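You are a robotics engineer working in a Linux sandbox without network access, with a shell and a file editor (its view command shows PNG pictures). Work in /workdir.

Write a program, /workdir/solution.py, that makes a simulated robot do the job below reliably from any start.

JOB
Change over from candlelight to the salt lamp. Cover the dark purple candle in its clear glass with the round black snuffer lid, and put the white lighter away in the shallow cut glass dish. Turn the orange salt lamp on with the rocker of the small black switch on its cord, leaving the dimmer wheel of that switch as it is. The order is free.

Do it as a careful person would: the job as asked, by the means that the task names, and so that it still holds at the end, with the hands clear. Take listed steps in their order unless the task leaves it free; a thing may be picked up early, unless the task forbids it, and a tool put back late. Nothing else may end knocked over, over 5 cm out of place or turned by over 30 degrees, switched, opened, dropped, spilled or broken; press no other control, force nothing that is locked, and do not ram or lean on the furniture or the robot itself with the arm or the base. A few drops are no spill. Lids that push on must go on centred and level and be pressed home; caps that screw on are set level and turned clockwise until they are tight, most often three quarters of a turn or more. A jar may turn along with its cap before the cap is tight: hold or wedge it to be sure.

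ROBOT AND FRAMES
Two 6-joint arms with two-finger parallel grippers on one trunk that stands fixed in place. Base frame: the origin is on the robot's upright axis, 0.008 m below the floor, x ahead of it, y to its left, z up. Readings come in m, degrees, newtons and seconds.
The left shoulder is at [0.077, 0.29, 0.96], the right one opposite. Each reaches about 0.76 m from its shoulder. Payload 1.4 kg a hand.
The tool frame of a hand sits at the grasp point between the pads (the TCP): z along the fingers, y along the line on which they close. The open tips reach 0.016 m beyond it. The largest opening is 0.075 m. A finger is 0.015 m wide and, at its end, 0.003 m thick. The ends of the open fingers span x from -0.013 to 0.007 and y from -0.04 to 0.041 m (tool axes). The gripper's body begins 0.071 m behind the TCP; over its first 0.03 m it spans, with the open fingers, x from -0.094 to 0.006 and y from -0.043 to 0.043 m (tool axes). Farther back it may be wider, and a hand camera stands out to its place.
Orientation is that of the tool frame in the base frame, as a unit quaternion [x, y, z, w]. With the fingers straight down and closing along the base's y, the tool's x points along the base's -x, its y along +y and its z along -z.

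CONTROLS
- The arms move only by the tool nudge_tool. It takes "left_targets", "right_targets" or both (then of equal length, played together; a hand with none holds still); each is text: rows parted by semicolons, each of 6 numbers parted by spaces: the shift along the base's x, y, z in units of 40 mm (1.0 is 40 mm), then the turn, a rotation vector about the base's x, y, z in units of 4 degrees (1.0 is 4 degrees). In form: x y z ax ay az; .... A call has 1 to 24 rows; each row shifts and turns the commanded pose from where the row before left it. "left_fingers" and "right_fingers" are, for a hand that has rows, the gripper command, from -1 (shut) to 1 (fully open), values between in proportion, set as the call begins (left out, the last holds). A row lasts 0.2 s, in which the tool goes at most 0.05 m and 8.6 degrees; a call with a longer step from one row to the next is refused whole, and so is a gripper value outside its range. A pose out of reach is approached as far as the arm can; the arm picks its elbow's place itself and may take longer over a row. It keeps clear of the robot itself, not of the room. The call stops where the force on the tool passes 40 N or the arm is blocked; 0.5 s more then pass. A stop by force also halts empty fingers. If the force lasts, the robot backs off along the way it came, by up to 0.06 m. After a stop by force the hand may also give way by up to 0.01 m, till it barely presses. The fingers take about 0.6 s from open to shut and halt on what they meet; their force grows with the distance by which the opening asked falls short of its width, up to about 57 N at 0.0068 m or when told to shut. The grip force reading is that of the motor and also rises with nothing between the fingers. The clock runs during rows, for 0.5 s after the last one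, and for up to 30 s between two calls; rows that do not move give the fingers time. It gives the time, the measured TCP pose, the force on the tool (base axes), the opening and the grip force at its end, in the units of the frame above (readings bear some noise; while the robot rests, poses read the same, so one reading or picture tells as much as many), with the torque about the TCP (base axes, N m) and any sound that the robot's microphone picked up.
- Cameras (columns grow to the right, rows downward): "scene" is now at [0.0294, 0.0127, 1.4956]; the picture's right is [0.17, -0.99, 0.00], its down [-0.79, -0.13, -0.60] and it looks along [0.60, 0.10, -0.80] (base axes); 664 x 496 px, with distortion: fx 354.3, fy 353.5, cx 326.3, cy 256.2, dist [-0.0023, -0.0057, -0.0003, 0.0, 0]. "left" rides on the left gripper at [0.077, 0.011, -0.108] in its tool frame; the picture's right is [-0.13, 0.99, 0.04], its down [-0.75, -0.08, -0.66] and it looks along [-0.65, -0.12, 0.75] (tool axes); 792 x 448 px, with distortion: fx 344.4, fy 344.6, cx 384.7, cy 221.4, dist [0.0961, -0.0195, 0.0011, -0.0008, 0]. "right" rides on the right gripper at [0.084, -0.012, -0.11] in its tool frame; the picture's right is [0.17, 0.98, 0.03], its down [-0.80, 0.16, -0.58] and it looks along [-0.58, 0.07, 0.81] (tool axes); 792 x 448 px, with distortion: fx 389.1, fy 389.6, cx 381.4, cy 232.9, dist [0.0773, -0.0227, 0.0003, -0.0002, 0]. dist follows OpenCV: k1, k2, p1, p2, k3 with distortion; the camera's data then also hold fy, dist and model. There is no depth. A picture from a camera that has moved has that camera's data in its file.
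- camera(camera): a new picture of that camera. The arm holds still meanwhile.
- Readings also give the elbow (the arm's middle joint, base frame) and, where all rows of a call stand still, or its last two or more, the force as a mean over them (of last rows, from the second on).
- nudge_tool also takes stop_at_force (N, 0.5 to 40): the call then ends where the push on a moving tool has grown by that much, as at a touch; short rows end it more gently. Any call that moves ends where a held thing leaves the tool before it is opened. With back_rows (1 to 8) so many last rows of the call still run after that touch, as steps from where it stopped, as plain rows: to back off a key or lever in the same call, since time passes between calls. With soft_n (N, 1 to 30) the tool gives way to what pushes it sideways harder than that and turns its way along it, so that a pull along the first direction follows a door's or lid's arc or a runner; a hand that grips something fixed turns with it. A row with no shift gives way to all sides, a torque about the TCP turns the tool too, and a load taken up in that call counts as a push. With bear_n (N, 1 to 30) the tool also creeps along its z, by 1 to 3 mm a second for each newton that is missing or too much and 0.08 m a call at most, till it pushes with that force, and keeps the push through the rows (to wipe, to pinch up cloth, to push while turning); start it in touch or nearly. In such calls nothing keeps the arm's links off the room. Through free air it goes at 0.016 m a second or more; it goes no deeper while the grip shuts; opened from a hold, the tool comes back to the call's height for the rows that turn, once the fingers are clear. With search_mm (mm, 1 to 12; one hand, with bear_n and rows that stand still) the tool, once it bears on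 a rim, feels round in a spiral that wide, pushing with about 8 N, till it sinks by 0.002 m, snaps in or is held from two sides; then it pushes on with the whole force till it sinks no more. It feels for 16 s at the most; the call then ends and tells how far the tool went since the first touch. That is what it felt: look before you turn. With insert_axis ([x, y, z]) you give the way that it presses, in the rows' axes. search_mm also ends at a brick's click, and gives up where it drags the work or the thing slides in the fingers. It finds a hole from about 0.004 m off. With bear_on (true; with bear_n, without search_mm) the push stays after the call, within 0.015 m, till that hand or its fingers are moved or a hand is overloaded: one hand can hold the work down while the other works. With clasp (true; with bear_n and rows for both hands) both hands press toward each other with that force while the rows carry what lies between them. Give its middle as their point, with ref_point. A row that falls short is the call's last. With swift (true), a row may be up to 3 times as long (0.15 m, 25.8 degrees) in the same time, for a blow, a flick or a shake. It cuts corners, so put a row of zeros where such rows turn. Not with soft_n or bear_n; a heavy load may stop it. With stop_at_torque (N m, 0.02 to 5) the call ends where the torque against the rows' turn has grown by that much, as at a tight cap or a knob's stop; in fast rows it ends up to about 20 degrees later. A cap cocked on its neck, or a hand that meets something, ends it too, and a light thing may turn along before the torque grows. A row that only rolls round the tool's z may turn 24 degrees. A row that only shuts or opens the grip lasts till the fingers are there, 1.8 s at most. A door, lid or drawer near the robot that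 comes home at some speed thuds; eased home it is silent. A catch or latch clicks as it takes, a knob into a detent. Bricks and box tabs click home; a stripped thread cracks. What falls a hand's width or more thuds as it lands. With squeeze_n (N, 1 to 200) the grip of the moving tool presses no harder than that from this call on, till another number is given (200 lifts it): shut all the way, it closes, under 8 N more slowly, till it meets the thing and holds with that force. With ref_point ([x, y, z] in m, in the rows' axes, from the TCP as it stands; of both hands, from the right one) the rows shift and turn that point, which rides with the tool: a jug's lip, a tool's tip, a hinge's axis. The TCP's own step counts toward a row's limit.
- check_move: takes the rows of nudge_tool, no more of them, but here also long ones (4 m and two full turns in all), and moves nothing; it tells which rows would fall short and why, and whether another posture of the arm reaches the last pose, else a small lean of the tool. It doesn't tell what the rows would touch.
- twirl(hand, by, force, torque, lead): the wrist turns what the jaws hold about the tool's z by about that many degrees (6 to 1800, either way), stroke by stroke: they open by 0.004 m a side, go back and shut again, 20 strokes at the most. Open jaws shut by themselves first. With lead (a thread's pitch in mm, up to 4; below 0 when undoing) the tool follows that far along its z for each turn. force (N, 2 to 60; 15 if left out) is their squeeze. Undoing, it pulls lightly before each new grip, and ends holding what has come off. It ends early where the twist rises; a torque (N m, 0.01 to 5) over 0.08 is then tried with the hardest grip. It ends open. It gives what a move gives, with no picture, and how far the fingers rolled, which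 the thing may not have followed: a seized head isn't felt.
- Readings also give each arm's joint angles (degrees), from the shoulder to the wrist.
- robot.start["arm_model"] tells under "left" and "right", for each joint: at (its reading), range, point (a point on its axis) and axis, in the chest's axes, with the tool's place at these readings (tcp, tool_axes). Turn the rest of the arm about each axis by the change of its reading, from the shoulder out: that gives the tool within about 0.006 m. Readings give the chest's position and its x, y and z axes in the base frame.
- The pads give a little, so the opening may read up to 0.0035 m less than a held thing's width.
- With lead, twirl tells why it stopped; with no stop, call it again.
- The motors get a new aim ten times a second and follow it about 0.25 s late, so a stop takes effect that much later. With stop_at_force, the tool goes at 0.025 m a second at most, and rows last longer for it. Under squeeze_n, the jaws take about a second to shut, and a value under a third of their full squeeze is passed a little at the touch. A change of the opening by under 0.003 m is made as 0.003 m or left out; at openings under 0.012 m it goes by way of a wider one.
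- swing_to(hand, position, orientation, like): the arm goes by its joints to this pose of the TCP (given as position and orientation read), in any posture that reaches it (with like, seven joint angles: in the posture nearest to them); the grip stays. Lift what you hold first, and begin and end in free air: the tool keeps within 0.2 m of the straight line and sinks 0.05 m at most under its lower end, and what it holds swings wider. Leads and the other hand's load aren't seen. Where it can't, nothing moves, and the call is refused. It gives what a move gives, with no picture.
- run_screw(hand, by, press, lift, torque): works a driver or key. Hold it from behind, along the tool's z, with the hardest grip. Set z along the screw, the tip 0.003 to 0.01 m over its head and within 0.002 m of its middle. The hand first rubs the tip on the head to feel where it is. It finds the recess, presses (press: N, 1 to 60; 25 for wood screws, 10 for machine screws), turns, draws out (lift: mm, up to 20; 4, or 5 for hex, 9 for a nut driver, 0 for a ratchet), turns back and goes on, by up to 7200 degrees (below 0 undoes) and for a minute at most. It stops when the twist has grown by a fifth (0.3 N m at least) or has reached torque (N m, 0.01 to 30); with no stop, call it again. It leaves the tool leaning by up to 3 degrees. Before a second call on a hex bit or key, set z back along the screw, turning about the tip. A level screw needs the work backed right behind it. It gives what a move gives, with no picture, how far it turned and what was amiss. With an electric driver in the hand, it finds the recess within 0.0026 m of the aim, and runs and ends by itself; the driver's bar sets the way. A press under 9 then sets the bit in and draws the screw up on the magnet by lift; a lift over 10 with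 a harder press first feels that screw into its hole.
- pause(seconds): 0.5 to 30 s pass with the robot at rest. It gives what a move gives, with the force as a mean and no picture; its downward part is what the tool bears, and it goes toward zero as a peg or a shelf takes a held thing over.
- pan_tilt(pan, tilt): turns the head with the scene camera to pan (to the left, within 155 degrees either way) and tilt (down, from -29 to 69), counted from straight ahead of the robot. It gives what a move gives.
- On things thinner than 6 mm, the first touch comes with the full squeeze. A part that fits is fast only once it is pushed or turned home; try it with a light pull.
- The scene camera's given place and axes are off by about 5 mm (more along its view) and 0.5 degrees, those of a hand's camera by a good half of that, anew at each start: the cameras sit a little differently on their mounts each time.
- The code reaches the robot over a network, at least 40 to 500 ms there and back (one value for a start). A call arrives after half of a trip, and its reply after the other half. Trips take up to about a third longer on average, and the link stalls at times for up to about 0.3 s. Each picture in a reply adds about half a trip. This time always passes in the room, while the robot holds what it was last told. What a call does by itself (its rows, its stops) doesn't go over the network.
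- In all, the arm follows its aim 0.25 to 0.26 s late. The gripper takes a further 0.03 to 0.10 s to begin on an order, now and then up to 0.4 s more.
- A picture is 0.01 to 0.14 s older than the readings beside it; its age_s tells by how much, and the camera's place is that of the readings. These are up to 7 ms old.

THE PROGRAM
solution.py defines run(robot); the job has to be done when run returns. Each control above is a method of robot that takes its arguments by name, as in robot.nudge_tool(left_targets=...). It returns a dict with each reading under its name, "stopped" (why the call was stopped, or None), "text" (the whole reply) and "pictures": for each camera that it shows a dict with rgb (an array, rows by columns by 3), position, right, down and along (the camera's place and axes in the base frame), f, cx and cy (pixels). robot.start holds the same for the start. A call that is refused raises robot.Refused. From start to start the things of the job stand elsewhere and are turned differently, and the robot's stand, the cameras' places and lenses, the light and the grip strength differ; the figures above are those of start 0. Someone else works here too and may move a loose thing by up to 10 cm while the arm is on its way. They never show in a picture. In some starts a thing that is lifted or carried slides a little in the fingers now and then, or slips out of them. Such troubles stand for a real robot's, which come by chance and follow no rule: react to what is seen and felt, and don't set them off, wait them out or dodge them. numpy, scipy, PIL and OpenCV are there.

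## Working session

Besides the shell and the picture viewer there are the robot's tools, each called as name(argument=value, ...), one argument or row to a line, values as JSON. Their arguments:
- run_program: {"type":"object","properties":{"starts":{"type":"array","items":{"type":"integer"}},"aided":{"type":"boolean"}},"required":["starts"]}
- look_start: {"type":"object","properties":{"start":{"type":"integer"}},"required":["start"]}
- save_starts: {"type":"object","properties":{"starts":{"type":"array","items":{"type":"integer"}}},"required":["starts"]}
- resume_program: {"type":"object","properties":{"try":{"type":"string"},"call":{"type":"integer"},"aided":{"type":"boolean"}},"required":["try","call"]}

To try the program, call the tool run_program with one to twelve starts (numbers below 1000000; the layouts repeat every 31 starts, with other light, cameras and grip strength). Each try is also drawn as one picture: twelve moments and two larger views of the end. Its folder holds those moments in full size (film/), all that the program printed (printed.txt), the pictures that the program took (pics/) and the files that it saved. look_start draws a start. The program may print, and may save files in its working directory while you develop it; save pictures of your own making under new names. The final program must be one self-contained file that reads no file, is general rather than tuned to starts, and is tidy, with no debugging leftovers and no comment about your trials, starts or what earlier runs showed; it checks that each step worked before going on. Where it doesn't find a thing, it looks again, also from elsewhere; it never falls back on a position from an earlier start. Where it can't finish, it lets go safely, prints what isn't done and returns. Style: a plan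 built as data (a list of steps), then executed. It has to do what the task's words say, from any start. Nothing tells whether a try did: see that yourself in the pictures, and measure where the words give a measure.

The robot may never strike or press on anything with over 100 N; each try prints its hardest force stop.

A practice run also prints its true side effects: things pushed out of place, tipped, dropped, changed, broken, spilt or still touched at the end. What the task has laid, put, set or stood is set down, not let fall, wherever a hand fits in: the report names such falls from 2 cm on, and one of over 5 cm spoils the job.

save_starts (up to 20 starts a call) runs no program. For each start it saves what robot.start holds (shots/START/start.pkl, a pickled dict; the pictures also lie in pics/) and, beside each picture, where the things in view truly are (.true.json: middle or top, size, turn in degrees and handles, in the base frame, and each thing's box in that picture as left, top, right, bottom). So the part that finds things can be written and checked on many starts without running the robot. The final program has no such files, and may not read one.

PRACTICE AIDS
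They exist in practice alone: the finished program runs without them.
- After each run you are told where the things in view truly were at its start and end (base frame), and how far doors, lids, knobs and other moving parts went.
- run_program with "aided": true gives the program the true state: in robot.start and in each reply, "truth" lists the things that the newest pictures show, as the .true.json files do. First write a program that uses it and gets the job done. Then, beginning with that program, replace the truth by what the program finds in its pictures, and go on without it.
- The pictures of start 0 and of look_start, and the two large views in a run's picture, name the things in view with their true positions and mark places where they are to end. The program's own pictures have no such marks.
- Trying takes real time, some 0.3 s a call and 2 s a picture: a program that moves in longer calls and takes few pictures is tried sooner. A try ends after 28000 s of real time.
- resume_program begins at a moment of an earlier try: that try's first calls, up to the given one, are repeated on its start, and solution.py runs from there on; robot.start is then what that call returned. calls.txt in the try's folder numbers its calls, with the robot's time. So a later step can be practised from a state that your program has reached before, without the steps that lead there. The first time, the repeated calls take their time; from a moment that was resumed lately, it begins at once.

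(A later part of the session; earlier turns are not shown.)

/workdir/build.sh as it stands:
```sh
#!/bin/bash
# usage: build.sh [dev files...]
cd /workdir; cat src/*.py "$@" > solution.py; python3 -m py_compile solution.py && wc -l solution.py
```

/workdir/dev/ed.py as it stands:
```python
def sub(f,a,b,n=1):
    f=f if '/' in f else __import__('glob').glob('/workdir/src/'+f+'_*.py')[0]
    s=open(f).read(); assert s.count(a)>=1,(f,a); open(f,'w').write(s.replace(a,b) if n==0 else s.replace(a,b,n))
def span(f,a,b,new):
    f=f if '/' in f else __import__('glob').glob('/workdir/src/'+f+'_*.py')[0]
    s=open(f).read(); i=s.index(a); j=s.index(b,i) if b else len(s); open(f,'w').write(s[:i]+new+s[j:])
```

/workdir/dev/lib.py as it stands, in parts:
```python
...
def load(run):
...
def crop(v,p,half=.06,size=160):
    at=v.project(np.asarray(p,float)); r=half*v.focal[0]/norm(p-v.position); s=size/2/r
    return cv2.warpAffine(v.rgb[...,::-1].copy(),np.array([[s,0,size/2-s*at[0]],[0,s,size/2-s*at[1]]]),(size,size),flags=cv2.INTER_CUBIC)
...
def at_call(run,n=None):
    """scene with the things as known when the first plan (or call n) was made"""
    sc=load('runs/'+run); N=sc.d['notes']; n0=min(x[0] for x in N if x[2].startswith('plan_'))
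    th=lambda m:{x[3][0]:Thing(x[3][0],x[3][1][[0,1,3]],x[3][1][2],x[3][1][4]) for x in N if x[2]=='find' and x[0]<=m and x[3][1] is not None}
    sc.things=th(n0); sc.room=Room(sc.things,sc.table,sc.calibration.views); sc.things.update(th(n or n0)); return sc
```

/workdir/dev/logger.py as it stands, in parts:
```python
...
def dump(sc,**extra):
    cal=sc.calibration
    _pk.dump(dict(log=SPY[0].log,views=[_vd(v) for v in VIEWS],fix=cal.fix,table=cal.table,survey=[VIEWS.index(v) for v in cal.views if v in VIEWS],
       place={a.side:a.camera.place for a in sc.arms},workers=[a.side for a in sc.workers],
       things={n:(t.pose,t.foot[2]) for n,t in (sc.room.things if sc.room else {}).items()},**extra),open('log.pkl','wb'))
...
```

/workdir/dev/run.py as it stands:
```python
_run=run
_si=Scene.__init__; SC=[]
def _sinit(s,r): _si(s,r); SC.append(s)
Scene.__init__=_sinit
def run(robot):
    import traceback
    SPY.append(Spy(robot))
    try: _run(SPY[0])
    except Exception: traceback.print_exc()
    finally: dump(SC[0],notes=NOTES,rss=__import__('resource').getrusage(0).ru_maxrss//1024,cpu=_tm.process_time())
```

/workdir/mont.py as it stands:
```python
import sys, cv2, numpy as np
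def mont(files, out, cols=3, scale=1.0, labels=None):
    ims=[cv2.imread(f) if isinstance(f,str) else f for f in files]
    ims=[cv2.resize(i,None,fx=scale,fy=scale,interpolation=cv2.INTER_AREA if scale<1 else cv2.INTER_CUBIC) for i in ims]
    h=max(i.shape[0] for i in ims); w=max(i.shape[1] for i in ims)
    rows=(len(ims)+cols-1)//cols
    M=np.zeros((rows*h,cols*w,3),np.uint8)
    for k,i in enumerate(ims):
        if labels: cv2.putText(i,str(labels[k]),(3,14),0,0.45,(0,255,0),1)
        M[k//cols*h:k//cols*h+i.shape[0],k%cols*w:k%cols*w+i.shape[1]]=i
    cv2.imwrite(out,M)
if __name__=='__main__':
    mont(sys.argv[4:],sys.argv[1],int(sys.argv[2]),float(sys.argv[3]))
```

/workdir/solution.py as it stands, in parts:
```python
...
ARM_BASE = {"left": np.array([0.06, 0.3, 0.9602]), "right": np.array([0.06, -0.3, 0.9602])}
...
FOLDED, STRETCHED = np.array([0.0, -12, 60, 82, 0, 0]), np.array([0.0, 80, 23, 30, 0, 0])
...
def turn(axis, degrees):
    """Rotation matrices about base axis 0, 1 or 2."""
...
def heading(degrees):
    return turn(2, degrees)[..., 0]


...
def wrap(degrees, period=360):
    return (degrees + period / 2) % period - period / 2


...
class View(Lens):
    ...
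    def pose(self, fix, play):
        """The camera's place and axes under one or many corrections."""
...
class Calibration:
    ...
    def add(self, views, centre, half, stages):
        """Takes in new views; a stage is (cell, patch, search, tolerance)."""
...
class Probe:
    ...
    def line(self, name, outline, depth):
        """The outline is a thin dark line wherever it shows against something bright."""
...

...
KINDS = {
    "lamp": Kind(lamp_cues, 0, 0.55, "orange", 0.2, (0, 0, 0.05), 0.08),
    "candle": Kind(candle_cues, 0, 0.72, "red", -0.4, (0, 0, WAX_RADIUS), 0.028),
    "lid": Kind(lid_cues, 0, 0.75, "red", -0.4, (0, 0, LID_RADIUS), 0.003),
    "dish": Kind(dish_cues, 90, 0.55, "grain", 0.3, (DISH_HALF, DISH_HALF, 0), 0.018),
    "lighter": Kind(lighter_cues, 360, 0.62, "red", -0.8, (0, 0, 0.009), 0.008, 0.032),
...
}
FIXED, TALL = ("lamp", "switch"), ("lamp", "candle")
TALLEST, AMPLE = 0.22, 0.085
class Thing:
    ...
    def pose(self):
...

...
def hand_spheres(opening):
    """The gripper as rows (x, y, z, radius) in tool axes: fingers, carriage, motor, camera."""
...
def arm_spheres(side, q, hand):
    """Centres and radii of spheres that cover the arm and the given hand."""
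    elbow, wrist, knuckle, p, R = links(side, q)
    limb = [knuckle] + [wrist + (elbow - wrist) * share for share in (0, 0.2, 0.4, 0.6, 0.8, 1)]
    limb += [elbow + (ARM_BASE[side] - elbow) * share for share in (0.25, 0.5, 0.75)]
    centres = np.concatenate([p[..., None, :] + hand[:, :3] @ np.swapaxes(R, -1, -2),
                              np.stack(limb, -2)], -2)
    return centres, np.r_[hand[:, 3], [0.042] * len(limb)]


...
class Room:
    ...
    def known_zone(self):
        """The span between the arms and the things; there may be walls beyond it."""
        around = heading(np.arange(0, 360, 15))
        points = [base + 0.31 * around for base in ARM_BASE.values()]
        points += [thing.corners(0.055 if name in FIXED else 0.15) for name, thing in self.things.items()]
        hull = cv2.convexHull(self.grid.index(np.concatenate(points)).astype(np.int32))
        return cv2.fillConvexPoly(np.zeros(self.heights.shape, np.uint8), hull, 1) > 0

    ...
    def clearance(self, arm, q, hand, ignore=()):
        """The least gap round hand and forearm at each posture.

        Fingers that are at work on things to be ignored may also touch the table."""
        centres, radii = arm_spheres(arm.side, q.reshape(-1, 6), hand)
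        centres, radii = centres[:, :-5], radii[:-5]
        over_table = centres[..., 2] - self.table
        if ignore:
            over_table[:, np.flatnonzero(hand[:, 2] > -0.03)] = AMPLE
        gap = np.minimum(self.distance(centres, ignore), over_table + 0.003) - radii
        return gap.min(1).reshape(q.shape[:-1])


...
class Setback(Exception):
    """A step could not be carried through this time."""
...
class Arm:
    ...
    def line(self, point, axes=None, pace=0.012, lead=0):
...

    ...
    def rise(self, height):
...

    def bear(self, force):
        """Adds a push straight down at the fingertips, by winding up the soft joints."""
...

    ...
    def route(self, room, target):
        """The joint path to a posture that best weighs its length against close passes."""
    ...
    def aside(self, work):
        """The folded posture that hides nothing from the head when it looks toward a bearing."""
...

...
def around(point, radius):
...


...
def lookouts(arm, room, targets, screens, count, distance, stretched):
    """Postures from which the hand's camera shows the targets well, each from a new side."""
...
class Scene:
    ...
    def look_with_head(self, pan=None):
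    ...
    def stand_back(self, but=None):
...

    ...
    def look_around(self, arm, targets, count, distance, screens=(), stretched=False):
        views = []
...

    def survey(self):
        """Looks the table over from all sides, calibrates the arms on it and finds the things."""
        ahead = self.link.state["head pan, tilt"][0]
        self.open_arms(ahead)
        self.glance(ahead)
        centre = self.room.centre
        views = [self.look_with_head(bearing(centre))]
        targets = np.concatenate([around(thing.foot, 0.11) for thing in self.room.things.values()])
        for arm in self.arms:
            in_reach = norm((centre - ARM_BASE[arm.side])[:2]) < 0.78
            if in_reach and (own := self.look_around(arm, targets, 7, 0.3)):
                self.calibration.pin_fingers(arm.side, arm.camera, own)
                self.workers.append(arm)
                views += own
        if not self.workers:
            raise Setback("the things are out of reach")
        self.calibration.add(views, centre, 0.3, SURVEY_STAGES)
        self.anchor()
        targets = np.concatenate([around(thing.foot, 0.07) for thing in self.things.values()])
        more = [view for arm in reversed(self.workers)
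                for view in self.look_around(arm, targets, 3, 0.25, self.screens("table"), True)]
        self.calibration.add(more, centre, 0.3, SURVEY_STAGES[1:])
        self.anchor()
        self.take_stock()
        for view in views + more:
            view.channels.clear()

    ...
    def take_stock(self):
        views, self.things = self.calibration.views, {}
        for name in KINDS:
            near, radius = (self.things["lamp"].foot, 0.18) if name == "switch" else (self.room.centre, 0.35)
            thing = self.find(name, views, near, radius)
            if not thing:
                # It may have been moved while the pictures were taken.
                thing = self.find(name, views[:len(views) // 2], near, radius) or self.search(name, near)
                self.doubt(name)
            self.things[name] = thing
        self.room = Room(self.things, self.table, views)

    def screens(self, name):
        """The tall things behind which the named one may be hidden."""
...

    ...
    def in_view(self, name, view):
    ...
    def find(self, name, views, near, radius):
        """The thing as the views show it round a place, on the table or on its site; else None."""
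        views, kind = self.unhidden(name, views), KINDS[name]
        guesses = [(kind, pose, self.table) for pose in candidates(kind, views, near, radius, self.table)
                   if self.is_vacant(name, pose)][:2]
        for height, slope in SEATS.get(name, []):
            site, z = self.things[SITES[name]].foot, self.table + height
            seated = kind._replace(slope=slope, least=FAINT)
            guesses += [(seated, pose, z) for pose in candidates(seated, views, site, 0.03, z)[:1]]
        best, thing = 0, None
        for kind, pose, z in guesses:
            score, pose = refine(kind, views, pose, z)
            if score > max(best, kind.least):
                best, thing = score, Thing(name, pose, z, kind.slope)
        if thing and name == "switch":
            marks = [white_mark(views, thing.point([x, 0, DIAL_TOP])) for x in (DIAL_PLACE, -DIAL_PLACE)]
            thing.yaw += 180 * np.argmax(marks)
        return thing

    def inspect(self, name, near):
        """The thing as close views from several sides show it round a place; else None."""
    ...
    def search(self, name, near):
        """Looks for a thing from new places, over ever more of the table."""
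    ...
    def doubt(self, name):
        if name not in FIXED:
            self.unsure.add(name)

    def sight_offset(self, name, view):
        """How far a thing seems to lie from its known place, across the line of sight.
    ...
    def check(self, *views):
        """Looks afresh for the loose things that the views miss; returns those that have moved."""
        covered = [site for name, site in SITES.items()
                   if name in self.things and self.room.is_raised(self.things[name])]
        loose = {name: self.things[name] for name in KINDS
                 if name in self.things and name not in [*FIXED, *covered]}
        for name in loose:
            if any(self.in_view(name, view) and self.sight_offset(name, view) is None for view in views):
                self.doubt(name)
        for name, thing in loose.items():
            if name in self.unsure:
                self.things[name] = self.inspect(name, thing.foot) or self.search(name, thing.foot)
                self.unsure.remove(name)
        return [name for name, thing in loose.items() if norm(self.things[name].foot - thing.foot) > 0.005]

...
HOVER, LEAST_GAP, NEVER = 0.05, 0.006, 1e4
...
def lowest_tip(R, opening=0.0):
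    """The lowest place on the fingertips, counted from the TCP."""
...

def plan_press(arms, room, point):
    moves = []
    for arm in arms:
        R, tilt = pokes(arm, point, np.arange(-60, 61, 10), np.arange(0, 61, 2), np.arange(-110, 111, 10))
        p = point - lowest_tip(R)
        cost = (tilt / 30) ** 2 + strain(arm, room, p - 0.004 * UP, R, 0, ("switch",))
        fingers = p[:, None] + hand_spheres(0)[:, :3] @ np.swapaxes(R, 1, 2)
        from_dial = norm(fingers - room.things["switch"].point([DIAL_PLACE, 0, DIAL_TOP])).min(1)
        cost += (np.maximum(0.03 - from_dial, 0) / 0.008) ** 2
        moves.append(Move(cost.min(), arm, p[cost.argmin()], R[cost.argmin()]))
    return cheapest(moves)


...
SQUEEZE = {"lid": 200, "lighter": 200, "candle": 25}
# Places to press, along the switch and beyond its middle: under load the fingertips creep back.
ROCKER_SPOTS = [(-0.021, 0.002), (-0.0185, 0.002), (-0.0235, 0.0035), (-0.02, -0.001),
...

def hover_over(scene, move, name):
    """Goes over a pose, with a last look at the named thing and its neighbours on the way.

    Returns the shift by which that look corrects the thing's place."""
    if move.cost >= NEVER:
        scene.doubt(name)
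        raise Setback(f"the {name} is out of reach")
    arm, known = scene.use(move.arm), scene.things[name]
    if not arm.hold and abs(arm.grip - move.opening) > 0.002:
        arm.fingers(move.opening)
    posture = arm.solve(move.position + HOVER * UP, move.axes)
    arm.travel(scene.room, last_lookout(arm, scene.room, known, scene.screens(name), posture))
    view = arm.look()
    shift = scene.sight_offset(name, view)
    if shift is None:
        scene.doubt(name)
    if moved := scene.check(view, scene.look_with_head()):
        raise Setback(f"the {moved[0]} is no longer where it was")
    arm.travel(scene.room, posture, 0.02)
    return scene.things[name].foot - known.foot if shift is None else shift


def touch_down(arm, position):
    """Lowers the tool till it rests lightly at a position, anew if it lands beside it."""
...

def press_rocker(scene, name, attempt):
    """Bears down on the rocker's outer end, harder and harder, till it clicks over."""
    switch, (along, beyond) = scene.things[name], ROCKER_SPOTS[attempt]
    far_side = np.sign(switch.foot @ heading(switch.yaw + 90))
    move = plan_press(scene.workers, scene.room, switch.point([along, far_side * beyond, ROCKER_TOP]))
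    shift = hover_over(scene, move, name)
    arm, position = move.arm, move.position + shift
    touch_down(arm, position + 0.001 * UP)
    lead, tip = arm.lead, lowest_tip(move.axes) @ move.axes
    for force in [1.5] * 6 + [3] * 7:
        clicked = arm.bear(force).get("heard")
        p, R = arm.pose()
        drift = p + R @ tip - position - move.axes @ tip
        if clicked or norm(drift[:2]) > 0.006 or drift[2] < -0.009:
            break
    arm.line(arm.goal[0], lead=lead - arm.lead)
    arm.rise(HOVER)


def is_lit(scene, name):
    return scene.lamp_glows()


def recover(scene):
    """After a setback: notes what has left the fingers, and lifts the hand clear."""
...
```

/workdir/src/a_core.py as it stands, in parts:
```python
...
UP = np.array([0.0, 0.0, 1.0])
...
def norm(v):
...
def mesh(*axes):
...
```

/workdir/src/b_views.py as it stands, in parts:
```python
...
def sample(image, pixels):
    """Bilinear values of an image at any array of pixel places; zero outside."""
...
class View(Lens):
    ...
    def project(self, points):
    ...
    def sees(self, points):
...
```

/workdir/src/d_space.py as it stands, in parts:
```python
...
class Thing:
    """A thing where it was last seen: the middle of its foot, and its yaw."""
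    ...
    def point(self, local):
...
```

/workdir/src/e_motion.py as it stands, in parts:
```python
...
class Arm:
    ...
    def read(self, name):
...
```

View /workdir/tmp.png

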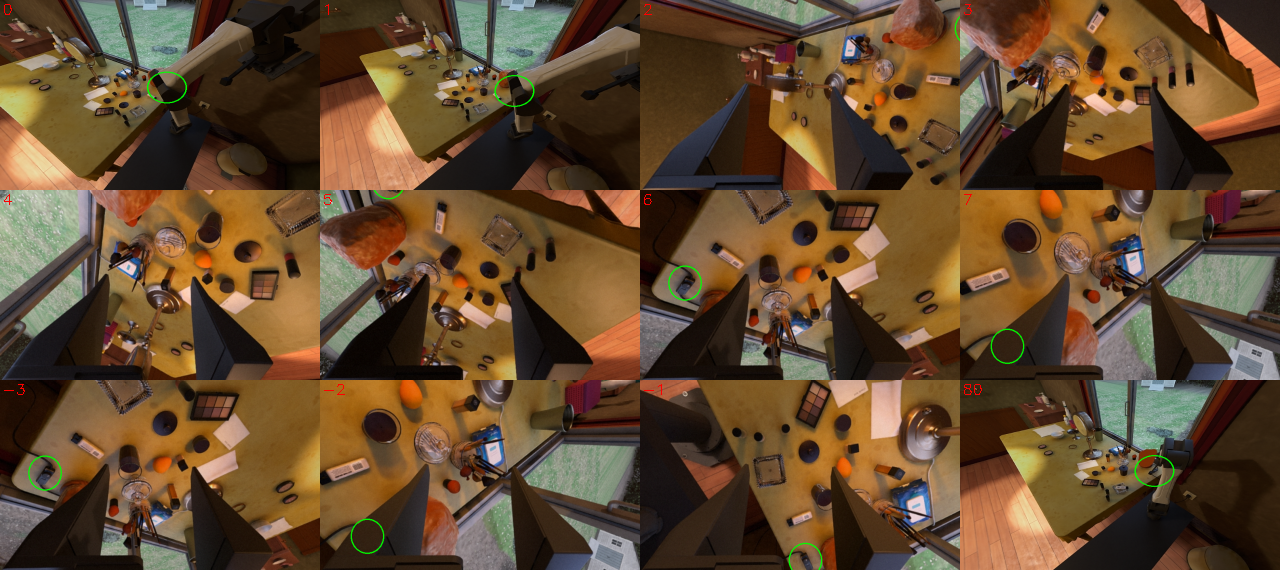

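```bash
cd /workdir && cat > dev/t65.py <<'E'
exec(open('dev/lib.py').read())
rows=[]; ims=[]
for run in [r for a in sys.argv[1:] for r in sorted(glob.glob('runs/'+a)) if glob.glob(r+'/log.pkl')]:
    sc=load(run)
    if 'switch' not in sc.d['things']: continue
    lamp=Thing('lamp',*sc.d['things']['lamp']); pts=lamp.point(np.stack(mesh([-0.02, 0, 0.02], [-0.02, 0, 0.02], np.linspace(0.04, 0.14, 11)), 1))
    on=min([i for i,r in enumerate(sc.log) for t in r.get('truth') or [] if t['name']=='salt lamp switch' and t['now']>5],default=1e9)
    off=max([i for i,r in enumerate(sc.log) for t in r.get('truth') or [] if t['name']=='salt lamp switch' and t['now']<5],default=0)
    for k,v in enumerate(sc.V):
        s=v.sees(pts)&(((pts-v.position)@v.axes)[:,2]>.02)
        if s.mean()<.3 or k==0 or off<v.ncall<on: continue
        l=sample(v.light,v.project(pts[s])); c=np.median(sample(v.rgb,v.project(pts[s])),0)
        rows.append((run[14:],k,v.camera=='scene',v.ncall>=on,s.mean(),np.percentile(l,[15,30,50,70,85]),c,np.median(v.light),norm(lamp.foot+.09*UP-v.position),cv2.resize(crop(v,lamp.foot+.09*UP,.13),(110,110))))
pickle.dump(rows,open('/tmp/lamp.pkl','wb'))
E
python3 dev/t65.py '03[1-7]_*'; python3 - <<'E'
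import pickle,numpy as np,cv2
np.set_printoptions(precision=3,suppress=True,linewidth=170)
R=pickle.load(open('/tmp/lamp.pkl','rb'))
for head in(1,0):
  for full in(1,0):
    for on in(1,0):
        S=[r for r in R if r[2]==head and r[3]==on and (r[4]>.9)==full]
        if S: print('head' if head else 'hand','full' if full else 'part','on' if on else 'off',len(S),'85/15',np.percentile([r[5][4]/r[5][0] for r in S],[0,2,50,98,100]),'85/50',np.percentile([r[5][4]/r[5][2] for r in S],[0,2,50,98,100]),'rel',np.percentile([r[5][2]/r[7] for r in S],[0,2,50,98,100]))
bad=[r for r in R if r[3]!=(r[5][4]<1.12*r[5][0])]; print([(r[0],r[1],int(r[2]),int(r[3]),round(r[4],2)) for r in bad][:24])
ims=[r[9] for r in bad][:24]; ims+=[0*ims[0]]*(-len(ims)%12); cv2.imwrite('/workdir/tmp.png',np.vstack([np.hstack(ims[i:i+12]) for i in range(0,len(ims),12)]))
E
```

```text
head full on 205 85/15 [1.008 1.009 1.015 1.55  1.7  ] 85/50 [1.003 1.004 1.007 1.025 1.168] rel [1.016 1.171 1.545 1.844 1.875]
head full off 310 85/15 [1.371 1.575 1.764 2.293 2.864] 85/50 [1.124 1.185 1.255 1.79  1.949] rel [0.766 0.904 1.425 1.881 1.919]
head part on 50 85/15 [1.007 1.009 1.014 1.038 1.047] 85/50 [1.004 1.004 1.007 1.019 1.023] rel [1.277 1.278 1.483 1.814 1.815]
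head part off 106 85/15 [1.369 1.39  1.88  2.493 2.577] 85/50 [1.119 1.15  1.227 1.705 2.063] rel [0.48  1.14  1.602 1.999 2.105]
hand full on 48 85/15 [1.01  1.011 1.024 1.128 1.15 ] 85/50 [1.004 1.005 1.012 1.024 1.025] rel [0.678 0.739 0.996 1.826 1.826]
hand full off 446 85/15 [1.144 1.188 1.565 2.341 2.719] 85/50 [1.064 1.087 1.186 1.584 1.909] rel [0.373 0.526 1.123 2.048 2.208]
hand part on 72 85/15 [1.007 1.011 1.025 1.139 2.143] 85/50 [1.003 1.005 1.012 1.043 1.168] rel [0.625 0.726 1.019 1.927 2.002]
hand part off 248 85/15 [1.123 1.142 1.429 2.353 2.718] 85/50 [1.042 1.054 1.144 1.651 1.796] rel [0.355 0.395 0.985 1.994 2.308]
[('168', 55, 0, 1, np.float64(0.95)), ('168', 57, 0, 1, np.float64(0.48)), ('168', 66, 0, 1, np.float64(0.92)), ('168', 68, 0, 1, np.float64(0.52)), ('196', 53, 1, 1, np.float64(1.0)), ('196', 67, 1, 1, np.float64(1.0)), ('196', 68, 1, 1, np.float64(1.0)), ('196', 69, 1, 1, np.float64(1.0)), ('196', 70, 1, 1, np.float64(1.0)), ('196', 75, 1, 1, np.float64(1.0))]
```

View /workdir/tmp.png

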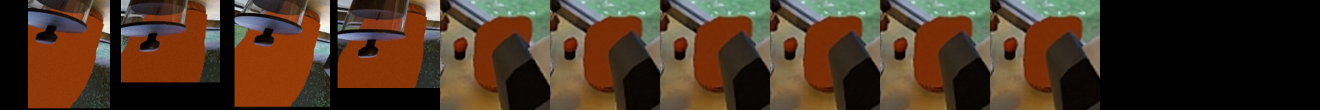

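```bash
cd /workdir && python3 - <<'E'
exec(open('/workdir/dev/ed.py').read())
sub('d','''    limb += [elbow + (ARM_BASE[side] - elbow) * share for share in (0.25, 0.5, 0.75)]
''','''    limb += [elbow + (ARM_BASE[side] - elbow) * share for share in (0.25, 0.5, 0.75)]
    forearm = turn(2, q[..., 0]) @ turn(1, q[..., 1] + q[..., 2] - 90)
    limb += [elbow + forearm @ [x, 0, z] for x, z in ((0.03, 0.04), (0.07, 0.06), (0.12, 0.06))]
''')
sub('d','centres, radii = centres[:, :-5], radii[:-5]','centres, radii = centres[:, :len(hand) + 5], radii[:len(hand) + 5]')
sub('d','FIXED, TALL =','CORDED, TALL =');sub('d','in FIXED','in CORDED')
sub('f','''                thing = self.find(name, views[:len(views) // 2], near, radius) or self.search(name, near)
                self.doubt(name)
''','''                thing = self.find(name, views[:len(views) // 2], near, radius) or self.search(name, near)
                if name not in CORDED:
                    self.doubt(name)
''')
sub('f','''        if name not in FIXED:
            self.unsure.add(name)
''','''        self.unsure.add(name)
''')
span('f','''        loose = {name: self.things[name] for name in KINDS''',None,'''        known = {name: self.things[name] for name in KINDS if name in self.things and name not in covered}
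        for name in known.keys() - CORDED:
            if any(self.in_view(name, view) and self.sight_offset(name, view) is None for view in views):
                self.doubt(name)
        for name, thing in known.items():
            if name in self.unsure:
                self.things[name] = self.inspect(name, thing.foot) or self.search(name, thing.foot)
                self.unsure.remove(name)
        return [name for name, thing in known.items() if norm(self.things[name].foot - thing.foot) > 0.005]

    def lamp_glows(self):
        """Lit from within, the salt shows neither shade nor mottling."""
        points = self.things["lamp"].point(np.stack(mesh(
            [-0.02, 0, 0.02], [-0.02, 0, 0.02], np.linspace(0.04, 0.14, 11)), 1))
        views = [self.look_with_head()]
        if views[-1].sees(points).mean() < 0.9:
            self.stand_back()
            views.append(self.look_with_head())
        if views[-1].sees(points).mean() < 0.3:
            views += self.look_around(self.active, points[::7], 2, 0.3)
        view = max(views, key=lambda view: view.sees(points).mean())
        if view.sees(points).mean() < 0.3:
            raise Setback("the lamp is hidden")
        middle, high = np.percentile(sample(view.light, view.project(points[view.sees(points)])), [50, 85])
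        return high < 1.05 * middle


''')
sub('f','''        if thing and name == "switch":
            marks =''','''        if thing and name == "switch" and name in self.things:
            thing.yaw = self.things[name].yaw + wrap(thing.yaw - self.things[name].yaw, 180)
        elif thing and name == "switch":
            marks =''')
sub('f','''        self.calibration.add(more, centre''','''        more += self.look_around(self.active, targets, 6 - len(more), 0.25, self.screens("table"))
        self.calibration.add(more, centre''')
sub('g','''        cost += (np.maximum(0.03 - from_dial, 0) / 0.008) ** 2
''','''        cost += (np.maximum(0.03 - from_dial, 0) / 0.008) ** 2
        cost += 70 * np.maximum(0.06 - (R @ arm.camera.place)[:, 2], 0)
''')
sub('g','''def plan_press(arms, room, point):
''','''def plan_press(arms, room, point):
    """The best way to press a point of the switch: clear of the dial, with the camera above it."""
''')
span('h','def press_rocker(','def is_lit(','''def press_rocker(scene, name, attempt):
    """Bears down on the rocker's outer end, harder and harder, till it clicks over."""
    if attempt:
        scene.doubt(name)
        scene.check()
    switch, (along, beyond, most) = scene.things[name], PRESSES[attempt]
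    far_side = np.sign(switch.foot @ heading(switch.yaw + 90))
    move = plan_press(scene.workers, scene.room, switch.point([along, far_side * beyond, ROCKER_TOP]))
    shift = hover_over(scene, move, name)
    arm, position = move.arm, move.position + shift
    touch_down(arm, position + 0.001 * UP)
    lead, tip = arm.lead, lowest_tip(move.axes) @ move.axes
    forces = np.r_[np.arange(0, 9, 1.5), np.arange(9, most + 1, 3)]
    for before, force in zip(forces, forces[1:]):
        clicked = arm.bear(force - before).get("heard")
        p, R = arm.pose()
        drift = p + R @ tip - position - move.axes @ tip
        if clicked or norm(drift[:2]) > 0.006 or drift[2] < -0.006 - FLEX * force:
            break
    arm.line(arm.goal[0], lead=lead - arm.lead)
    arm.rise(HOVER)


''')
span('h','# Places to press','def hover_over','''# Presses to try: the place along the switch and beyond its middle line, and the greatest force.
PRESSES = [(-0.021, 0.0015, 15), (-0.02, 0.0015, 18), (-0.023, 0.003, 21),
           (-0.0185, 0.0015, 21), (-0.022, -0.001, 27), (-0.024, 0.001, 27)]
ROCKER_TOP = 0.0165
# How far the fingertips seem to sink for each newton, as the links bend.
FLEX = 0.0007


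''')
E
./build.sh dev/logger.py dev/run.py; grep -n FIXED solution.py; python3 -m pyflakes solution.py 2>&1 | head
```

```text
2050 solution.py
python3.13: No module named pyflakes
```

run_program(
  starts=[209,190,196,216,210],
  aided=true,
)

```text
start 209: the program crashed; ended at 0 s after 0 calls; force stops 0; side effects: none; picture: runs/038_start209/film.png
truly, at the start (base frame, m): candle snuffer lid middle [0.47, 0.039, 0.776], turned -167.0 degrees; glass candle middle [0.566, -0.019, 0.801], turned -83.0 degrees; lighter middle [0.68, -0.006, 0.769], turned -89.0 degrees; cut glass dish middle [0.561, 0.113, 0.774], turned -35.0 degrees; salt lamp switch middle [0.72, -0.179, 0.778], turned to -12.0 degrees (shut -12.0, open 12.0); lipstick cap middle [0.362, 0.086, 0.813], turned -95.0 degrees; lipstick middle [0.362, 0.086, 0.796], turned -95.0 degrees; lipstick cap middle [0.4, 0.171, 0.813], turned -125.0 degrees; lipstick middle [0.4, 0.171, 0.796], turned -125.0 degrees; lipstick cap middle [0.461, 0.174, 0.813], turned -133.0 degrees; lipstick middle [0.461, 0.174, 0.796], turned -133.0 degrees; dimmer dial middle [0.695, -0.16, 0.782], turned to 120.0 degrees (shut -120.0, open 120.0); palette lid middle [0.535, 0.283, 0.775], turned to -0.0 degrees (shut 0.0, open 135.0); cord switch middle [0.707, -0.17, 0.77], turned 142.0 degrees; eyeshadow pot lid middle [0.585, 0.2, 0.783], turned -128.0 degrees; eyeshadow palette middle [0.535, 0.283, 0.768], turned -22.0 degrees
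truly, at the end (base frame, m): candle snuffer lid middle [0.47, 0.039, 0.776], turned -167.0 degrees; glass candle middle [0.566, -0.019, 0.801], turned -83.0 degrees; lighter middle [0.68, -0.006, 0.769], turned -89.0 degrees; cut glass dish middle [0.561, 0.113, 0.774], turned -35.0 degrees; salt lamp switch middle [0.72, -0.179, 0.778], turned to -12.0 degrees (shut -12.0, open 12.0); lipstick cap middle [0.362, 0.086, 0.813], turned -95.0 degrees; lipstick middle [0.362, 0.086, 0.796], turned -95.0 degrees; lipstick cap middle [0.4, 0.171, 0.813], turned -125.0 degrees; lipstick middle [0.4, 0.171, 0.796], turned -125.0 degrees; lipstick cap middle [0.461, 0.174, 0.813], turned -133.0 degrees; lipstick middle [0.461, 0.174, 0.796], turned -133.0 degrees; dimmer dial middle [0.695, -0.16, 0.782], turned to 120.0 degrees (shut -120.0, open 120.0); palette lid middle [0.535, 0.283, 0.775], turned to -0.0 degrees (shut 0.0, open 135.0); cord switch middle [0.707, -0.17, 0.77], turned 142.0 degrees; eyeshadow pot lid middle [0.585, 0.2, 0.783], turned -128.0 degrees; eyeshadow palette middle [0.535, 0.283, 0.768], turned -22.0 degrees
truly, parts that move: salt lamp switch turns from -12 (shut) to 12 (open) degrees: -12 at the start, -12 to -12 on the way, -12 at the end; dimmer dial turns from -120 (shut) to 120 (open) degrees: 120 at the start, 120 to 120 on the way, 120 at the end; palette lid turns from 0 (shut) to 135 (open) degrees: -0 at the start, -0 to -0 on the way, -0 at the end
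Traceback (most recent call last):
  File "solution.py", line 1946, in <module>
    Step("turn the lamp on", "switch", press_rocker, is_lit, len(ROCKER_SPOTS)),
                                                                 ^^^^^^^^^^^^
NameError: name 'ROCKER_SPOTS' is not defined. Did you mean: 'ROCKER_TOP'?

start 190: the program crashed; ended at 0 s after 0 calls; force stops 0; side effects: none; picture: runs/038_start190/film.png
truly, at the start (base frame, m): candle snuffer lid middle [0.497, -0.033, 0.765], turned -131.0 degrees; glass candle middle [0.591, -0.116, 0.79], turned -129.0 degrees; lighter middle [0.698, -0.066, 0.758], turned -93.0 degrees; cut glass dish middle [0.592, 0.052, 0.763], turned -117.0 degrees; salt lamp switch middle [0.728, -0.252, 0.766], turned to -12.0 degrees (shut -12.0, open 12.0); lipstick cap middle [0.355, 0.082, 0.801], turned -82.0 degrees; lipstick middle [0.355, 0.082, 0.785], turned -82.0 degrees; lipstick cap middle [0.441, 0.129, 0.801], turned -159.0 degrees; lipstick middle [0.441, 0.129, 0.785], turned -159.0 degrees; lipstick cap middle [0.479, 0.092, 0.801], turned -148.0 degrees; lipstick middle [0.479, 0.092, 0.785], turned -148.0 degrees; palette lid middle [0.55, 0.22, 0.763], turned to -0.0 degrees (shut 0.0, open 135.0); eyeshadow palette middle [0.55, 0.22, 0.756], turned -65.0 degrees; eyeshadow pot lid middle [0.652, 0.2, 0.772], turned -118.0 degrees; swatch card middle [0.615, 0.284, 0.752], turned -128.0 degrees; eyeshadow pot middle [0.652, 0.2, 0.762], turned -118.0 degrees
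truly, at the end (base frame, m): candle snuffer lid middle [0.497, -0.033, 0.765], turned -131.0 degrees; glass candle middle [0.591, -0.116, 0.79], turned -129.0 degrees; lighter middle [0.698, -0.066, 0.758], turned -93.0 degrees; cut glass dish middle [0.592, 0.052, 0.763], turned -117.0 degrees; salt lamp switch middle [0.728, -0.252, 0.766], turned to -12.0 degrees (shut -12.0, open 12.0); lipstick cap middle [0.355, 0.082, 0.801], turned -82.0 degrees; lipstick middle [0.355, 0.082, 0.785], turned -82.0 degrees; lipstick cap middle [0.441, 0.129, 0.801], turned -159.0 degrees; lipstick middle [0.441, 0.129, 0.785], turned -159.0 degrees; lipstick cap middle [0.479, 0.092, 0.801], turned -148.0 degrees; lipstick middle [0.479, 0.092, 0.785], turned -148.0 degrees; palette lid middle [0.55, 0.22, 0.763], turned to -0.0 degrees (shut 0.0, open 135.0); eyeshadow palette middle [0.55, 0.22, 0.756], turned -65.0 degrees; eyeshadow pot lid middle [0.652, 0.2, 0.772], turned -118.0 degrees; swatch card middle [0.615, 0.284, 0.752], turned -128.0 degrees; eyeshadow pot middle [0.652, 0.2, 0.762], turned -118.0 degrees
truly, parts that move: salt lamp switch turns from -12 (shut) to 12 (open) degrees: -12 at the start, -12 to -12 on the way, -12 at the end; palette lid turns from 0 (shut) to 135 (open) degrees: -0 at the start, -0 to -0 on the way, -0 at the end
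Traceback (most recent call last):
  File "solution.py", line 1946, in <module>
    Step("turn the lamp on", "switch", press_rocker, is_lit, len(ROCKER_SPOTS)),
                                                                 ^^^^^^^^^^^^
NameError: name 'ROCKER_SPOTS' is not defined. Did you mean: 'ROCKER_TOP'?

start 196: the program crashed; ended at 0 s after 0 calls; force stops 0; side effects: none; picture: runs/038_start196/film.png
truly, at the start (base frame, m): candle snuffer lid middle [0.463, -0.343, 0.777], turned -54.0 degrees; glass candle middle [0.442, -0.466, 0.802], turned 2.0 degrees; lighter middle [0.351, -0.51, 0.769], turned 172.0 degrees; cut glass dish middle [0.337, -0.338, 0.775], turned 162.0 degrees; lipstick cap middle [0.355, -0.25, 0.813], turned -149.0 degrees; lipstick cap middle [0.317, -0.221, 0.813], turned -161.0 degrees; lipstick middle [0.355, -0.25, 0.797], turned -149.0 degrees; lipstick middle [0.317, -0.221, 0.797], turned -161.0 degrees; lipstick cap middle [0.422, -0.261, 0.813], turned 177.0 degrees; lipstick middle [0.422, -0.261, 0.797], turned 177.0 degrees; lighter button middle [0.314, -0.499, 0.769], slid to -0.0 (shut 0.0, open 0.004); makeup sponge middle [0.535, -0.432, 0.782]; palette lid middle [0.524, -0.237, 0.774], turned to -0.0 degrees (shut 0.0, open 135.0); eyeshadow palette middle [0.524, -0.237, 0.768], turned -141.0 degrees; nail polish cap middle [0.576, -0.388, 0.801], turned 165.0 degrees; glass lid middle [0.524, -0.538, 0.834], turned 167.0 degrees
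truly, at the end (base frame, m): candle snuffer lid middle [0.463, -0.343, 0.777], turned -54.0 degrees; glass candle middle [0.442, -0.466, 0.802], turned 2.0 degrees; lighter middle [0.351, -0.51, 0.769], turned 172.0 degrees; cut glass dish middle [0.337, -0.338, 0.775], turned 162.0 degrees; lipstick cap middle [0.355, -0.25, 0.813], turned -149.0 degrees; lipstick cap middle [0.317, -0.221, 0.813], turned -161.0 degrees; lipstick middle [0.355, -0.25, 0.797], turned -149.0 degrees; lipstick middle [0.317, -0.221, 0.797], turned -161.0 degrees; lipstick cap middle [0.422, -0.261, 0.813], turned 177.0 degrees; lipstick middle [0.422, -0.261, 0.797], turned 177.0 degrees; lighter button middle [0.314, -0.499, 0.769], slid to -0.0 (shut 0.0, open 0.004); makeup sponge middle [0.535, -0.432, 0.782]; palette lid middle [0.524, -0.237, 0.774], turned to -0.0 degrees (shut 0.0, open 135.0); eyeshadow palette middle [0.524, -0.237, 0.768], turned -141.0 degrees; nail polish cap middle [0.576, -0.388, 0.801], turned 165.0 degrees; glass lid middle [0.524, -0.538, 0.834], turned 167.0 degrees
truly, parts that move: lighter button slides from 0 (shut) to 4 (open) mm: -0 at the start, -0 to -0 on the way, -0 at the end; palette lid turns from 0 (shut) to 135 (open) degrees: -0 at the start, -0 to -0 on the way, -0 at the end
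Traceback (most recent call last):
  File "solution.py", line 1946, in <module>
    Step("turn the lamp on", "switch", press_rocker, is_lit, len(ROCKER_SPOTS)),
                                                                 ^^^^^^^^^^^^
NameError: name 'ROCKER_SPOTS' is not defined. Did you mean: 'ROCKER_TOP'?

start 216: the program crashed; ended at 0 s after 0 calls; force stops 0; side effects: none; picture: runs/038_start216/film.png
truly, at the start (base frame, m): candle snuffer lid middle [0.668, 0.093, 0.779], turned 126.0 degrees; glass candle middle [0.595, -0.042, 0.804], turned -122.0 degrees; lighter middle [0.729, -0.016, 0.772], turned -24.0 degrees; cut glass dish middle [0.54, 0.029, 0.777], turned -136.0 degrees; salt lamp switch middle [0.784, -0.238, 0.78], turned to -12.0 degrees (shut -12.0, open 12.0); lipstick cap middle [0.466, 0.126, 0.815], turned -166.0 degrees; lipstick middle [0.466, 0.126, 0.799], turned -166.0 degrees; lipstick cap middle [0.533, 0.15, 0.815], turned -113.0 degrees; lipstick middle [0.533, 0.15, 0.799], turned -113.0 degrees; lipstick cap middle [0.591, 0.105, 0.815], turned -120.0 degrees; lipstick middle [0.591, 0.105, 0.799], turned -120.0 degrees; palette lid middle [0.599, 0.213, 0.777], turned to -0.0 degrees (shut 0.0, open 135.0); eyeshadow palette middle [0.599, 0.213, 0.77], turned -31.0 degrees; eyeshadow pot lid middle [0.71, 0.172, 0.786], turned -177.0 degrees; eyeshadow pot middle [0.71, 0.172, 0.777], turned -177.0 degrees
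truly, at the end (base frame, m): candle snuffer lid middle [0.668, 0.093, 0.779], turned 126.0 degrees; glass candle middle [0.595, -0.042, 0.804], turned -122.0 degrees; lighter middle [0.729, -0.016, 0.772], turned -24.0 degrees; cut glass dish middle [0.54, 0.029, 0.777], turned -136.0 degrees; salt lamp switch middle [0.784, -0.238, 0.78], turned to -12.0 degrees (shut -12.0, open 12.0); lipstick cap middle [0.466, 0.126, 0.815], turned -166.0 degrees; lipstick middle [0.466, 0.126, 0.799], turned -166.0 degrees; lipstick cap middle [0.533, 0.15, 0.815], turned -113.0 degrees; lipstick middle [0.533, 0.15, 0.799], turned -113.0 degrees; lipstick cap middle [0.591, 0.105, 0.815], turned -120.0 degrees; lipstick middle [0.591, 0.105, 0.799], turned -120.0 degrees; palette lid middle [0.599, 0.213, 0.777], turned to -0.0 degrees (shut 0.0, open 135.0); eyeshadow palette middle [0.599, 0.213, 0.77], turned -31.0 degrees; eyeshadow pot lid middle [0.71, 0.172, 0.786], turned -177.0 degrees; eyeshadow pot middle [0.71, 0.172, 0.777], turned -177.0 degrees
truly, parts that move: salt lamp switch turns from -12 (shut) to 12 (open) degrees: -12 at the start, -12 to -12 on the way, -12 at the end; palette lid turns from 0 (shut) to 135 (open) degrees: -0 at the start, -0 to -0 on the way, -0 at the end
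Traceback (most recent call last):
  File "solution.py", line 1946, in <module>
    Step("turn the lamp on", "switch", press_rocker, is_lit, len(ROCKER_SPOTS)),
                                                                 ^^^^^^^^^^^^
NameError: name 'ROCKER_SPOTS' is not defined. Did you mean: 'ROCKER_TOP'?

start 210: the program crashed; ended at 0 s after 0 calls; force stops 0; side effects: none; picture: runs/038_start210/film.png
truly, at the start (base frame, m): candle snuffer lid middle [0.522, 0.021, 0.782], turned -99.0 degrees; glass candle middle [0.642, -0.088, 0.808], turned 39.0 degrees; lighter middle [0.719, -0.043, 0.775], turned 12.0 degrees; cut glass dish middle [0.631, 0.066, 0.78], turned -147.0 degrees; lipstick cap middle [0.434, 0.067, 0.819], turned -177.0 degrees; lipstick cap middle [0.468, 0.135, 0.819], turned -149.0 degrees; lipstick middle [0.434, 0.067, 0.802], turned -177.0 degrees; lipstick middle [0.468, 0.135, 0.802], turned -149.0 degrees; lipstick cap middle [0.534, 0.091, 0.819], turned -140.0 degrees; lipstick middle [0.534, 0.091, 0.802], turned -140.0 degrees; palette lid middle [0.58, 0.237, 0.78], turned to -0.0 degrees (shut 0.0, open 135.0); eyeshadow palette middle [0.58, 0.237, 0.773], turned -74.0 degrees; eyeshadow pot lid middle [0.671, 0.164, 0.789], turned -134.0 degrees; eyeshadow pot middle [0.671, 0.164, 0.78], turned -134.0 degrees; swatch card middle [0.658, 0.309, 0.77], turned -128.0 degrees; nail polish cap middle [0.729, 0.162, 0.807], turned -146.0 degrees
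truly, at the end (base frame, m): candle snuffer lid middle [0.522, 0.021, 0.782], turned -99.0 degrees; glass candle middle [0.642, -0.088, 0.808], turned 39.0 degrees; lighter middle [0.719, -0.043, 0.775], turned 12.0 degrees; cut glass dish middle [0.631, 0.066, 0.78], turned -147.0 degrees; lipstick cap middle [0.434, 0.067, 0.819], turned -177.0 degrees; lipstick cap middle [0.468, 0.135, 0.819], turned -149.0 degrees; lipstick middle [0.434, 0.067, 0.802], turned -177.0 degrees; lipstick middle [0.468, 0.135, 0.802], turned -149.0 degrees; lipstick cap middle [0.534, 0.091, 0.819], turned -140.0 degrees; lipstick middle [0.534, 0.091, 0.802], turned -140.0 degrees; palette lid middle [0.58, 0.237, 0.78], turned to -0.0 degrees (shut 0.0, open 135.0); eyeshadow palette middle [0.58, 0.237, 0.773], turned -74.0 degrees; eyeshadow pot lid middle [0.671, 0.164, 0.789], turned -134.0 degrees; eyeshadow pot middle [0.671, 0.164, 0.78], turned -134.0 degrees; swatch card middle [0.658, 0.309, 0.77], turned -128.0 degrees; nail polish cap middle [0.729, 0.162, 0.807], turned -146.0 degrees
truly, parts that move: palette lid turns from 0 (shut) to 135 (open) degrees: -0 at the start, -0 to -0 on the way, -0 at the end
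Traceback (most recent call last):
  File "solution.py", line 1946, in <module>
    Step("turn the lamp on", "switch", press_rocker, is_lit, len(ROCKER_SPOTS)),
                                                                 ^^^^^^^^^^^^
NameError: name 'ROCKER_SPOTS' is not defined. Did you mean: 'ROCKER_TOP'?
```

```bash
cd /workdir && sed -i 's/len(ROCKER_SPOTS)/len(PRESSES)/' src/h_job.py && cat > dev/lint.py <<'E'
import runpy,symtable,builtins,ast,re
src=open('/workdir/solution.py').read(); G=runpy.run_path('/workdir/solution.py')
def walk(t):
    for s in t.get_symbols():
        if s.is_global() and s.is_referenced() and s.get_name() not in G and not hasattr(builtins,s.get_name()): print('UNDEFINED',s.get_name(),'in',t.get_name())
    for c in t.get_children(): walk(c)
walk(symtable.symtable(src,'s','exec'))
names={n.name for n in ast.walk(ast.parse(src)) if isinstance(n,(ast.FunctionDef,ast.ClassDef))}|{n for n in G if not n.startswith('_')}
print('unused:',[n for n in names if len(re.findall(r'\b'+n+r'\b',src))<2 and n not in('run','__getattr__')])
E
echo 'python3 dev/lint.py' >> build.sh; ./build.sh dev/logger.py dev/run.py; rm -rf runs/038_*; python3 - <<'E'
exec(open('dev/lib.py').read())
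sc=at_call('037_start214'); sc.active=sc.workers[0]
print(sc.check(), sc.check(sc.V[1]), plan_press(sc.workers,sc.room,sc.things['switch'].point([-.021,0,.0165])).cost, lookouts(sc.active,sc.room,around(sc.room.centre,.1),[],0,.25,False))
print(sc.find('switch',sc.calibration.views,sc.things['switch'].foot,.06).pose,sc.things['switch'].pose)
pts=sc.things['lamp'].point(np.stack(mesh([-0.02, 0, 0.02], [-0.02, 0, 0.02], np.linspace(0.04, 0.14, 11)), 1))
print(len(lookouts(sc.active,sc.room,pts[::7],(),2,.3,False)), sc.active.route(sc.room,sc.active.aside(0)).shape, arm_spheres('left',FOLDED,hand_spheres(0))[0].shape)
E
```

```text
2050 solution.py
UNDEFINED y in top
UNDEFINED z in top
UNDEFINED x in top
unused: []
[] [] 3.5519107497910376 []
[  0.724   -0.2662 128.5   ] [  0.724   -0.2662 128.5   ]
2 (80, 6) (84, 3)
```

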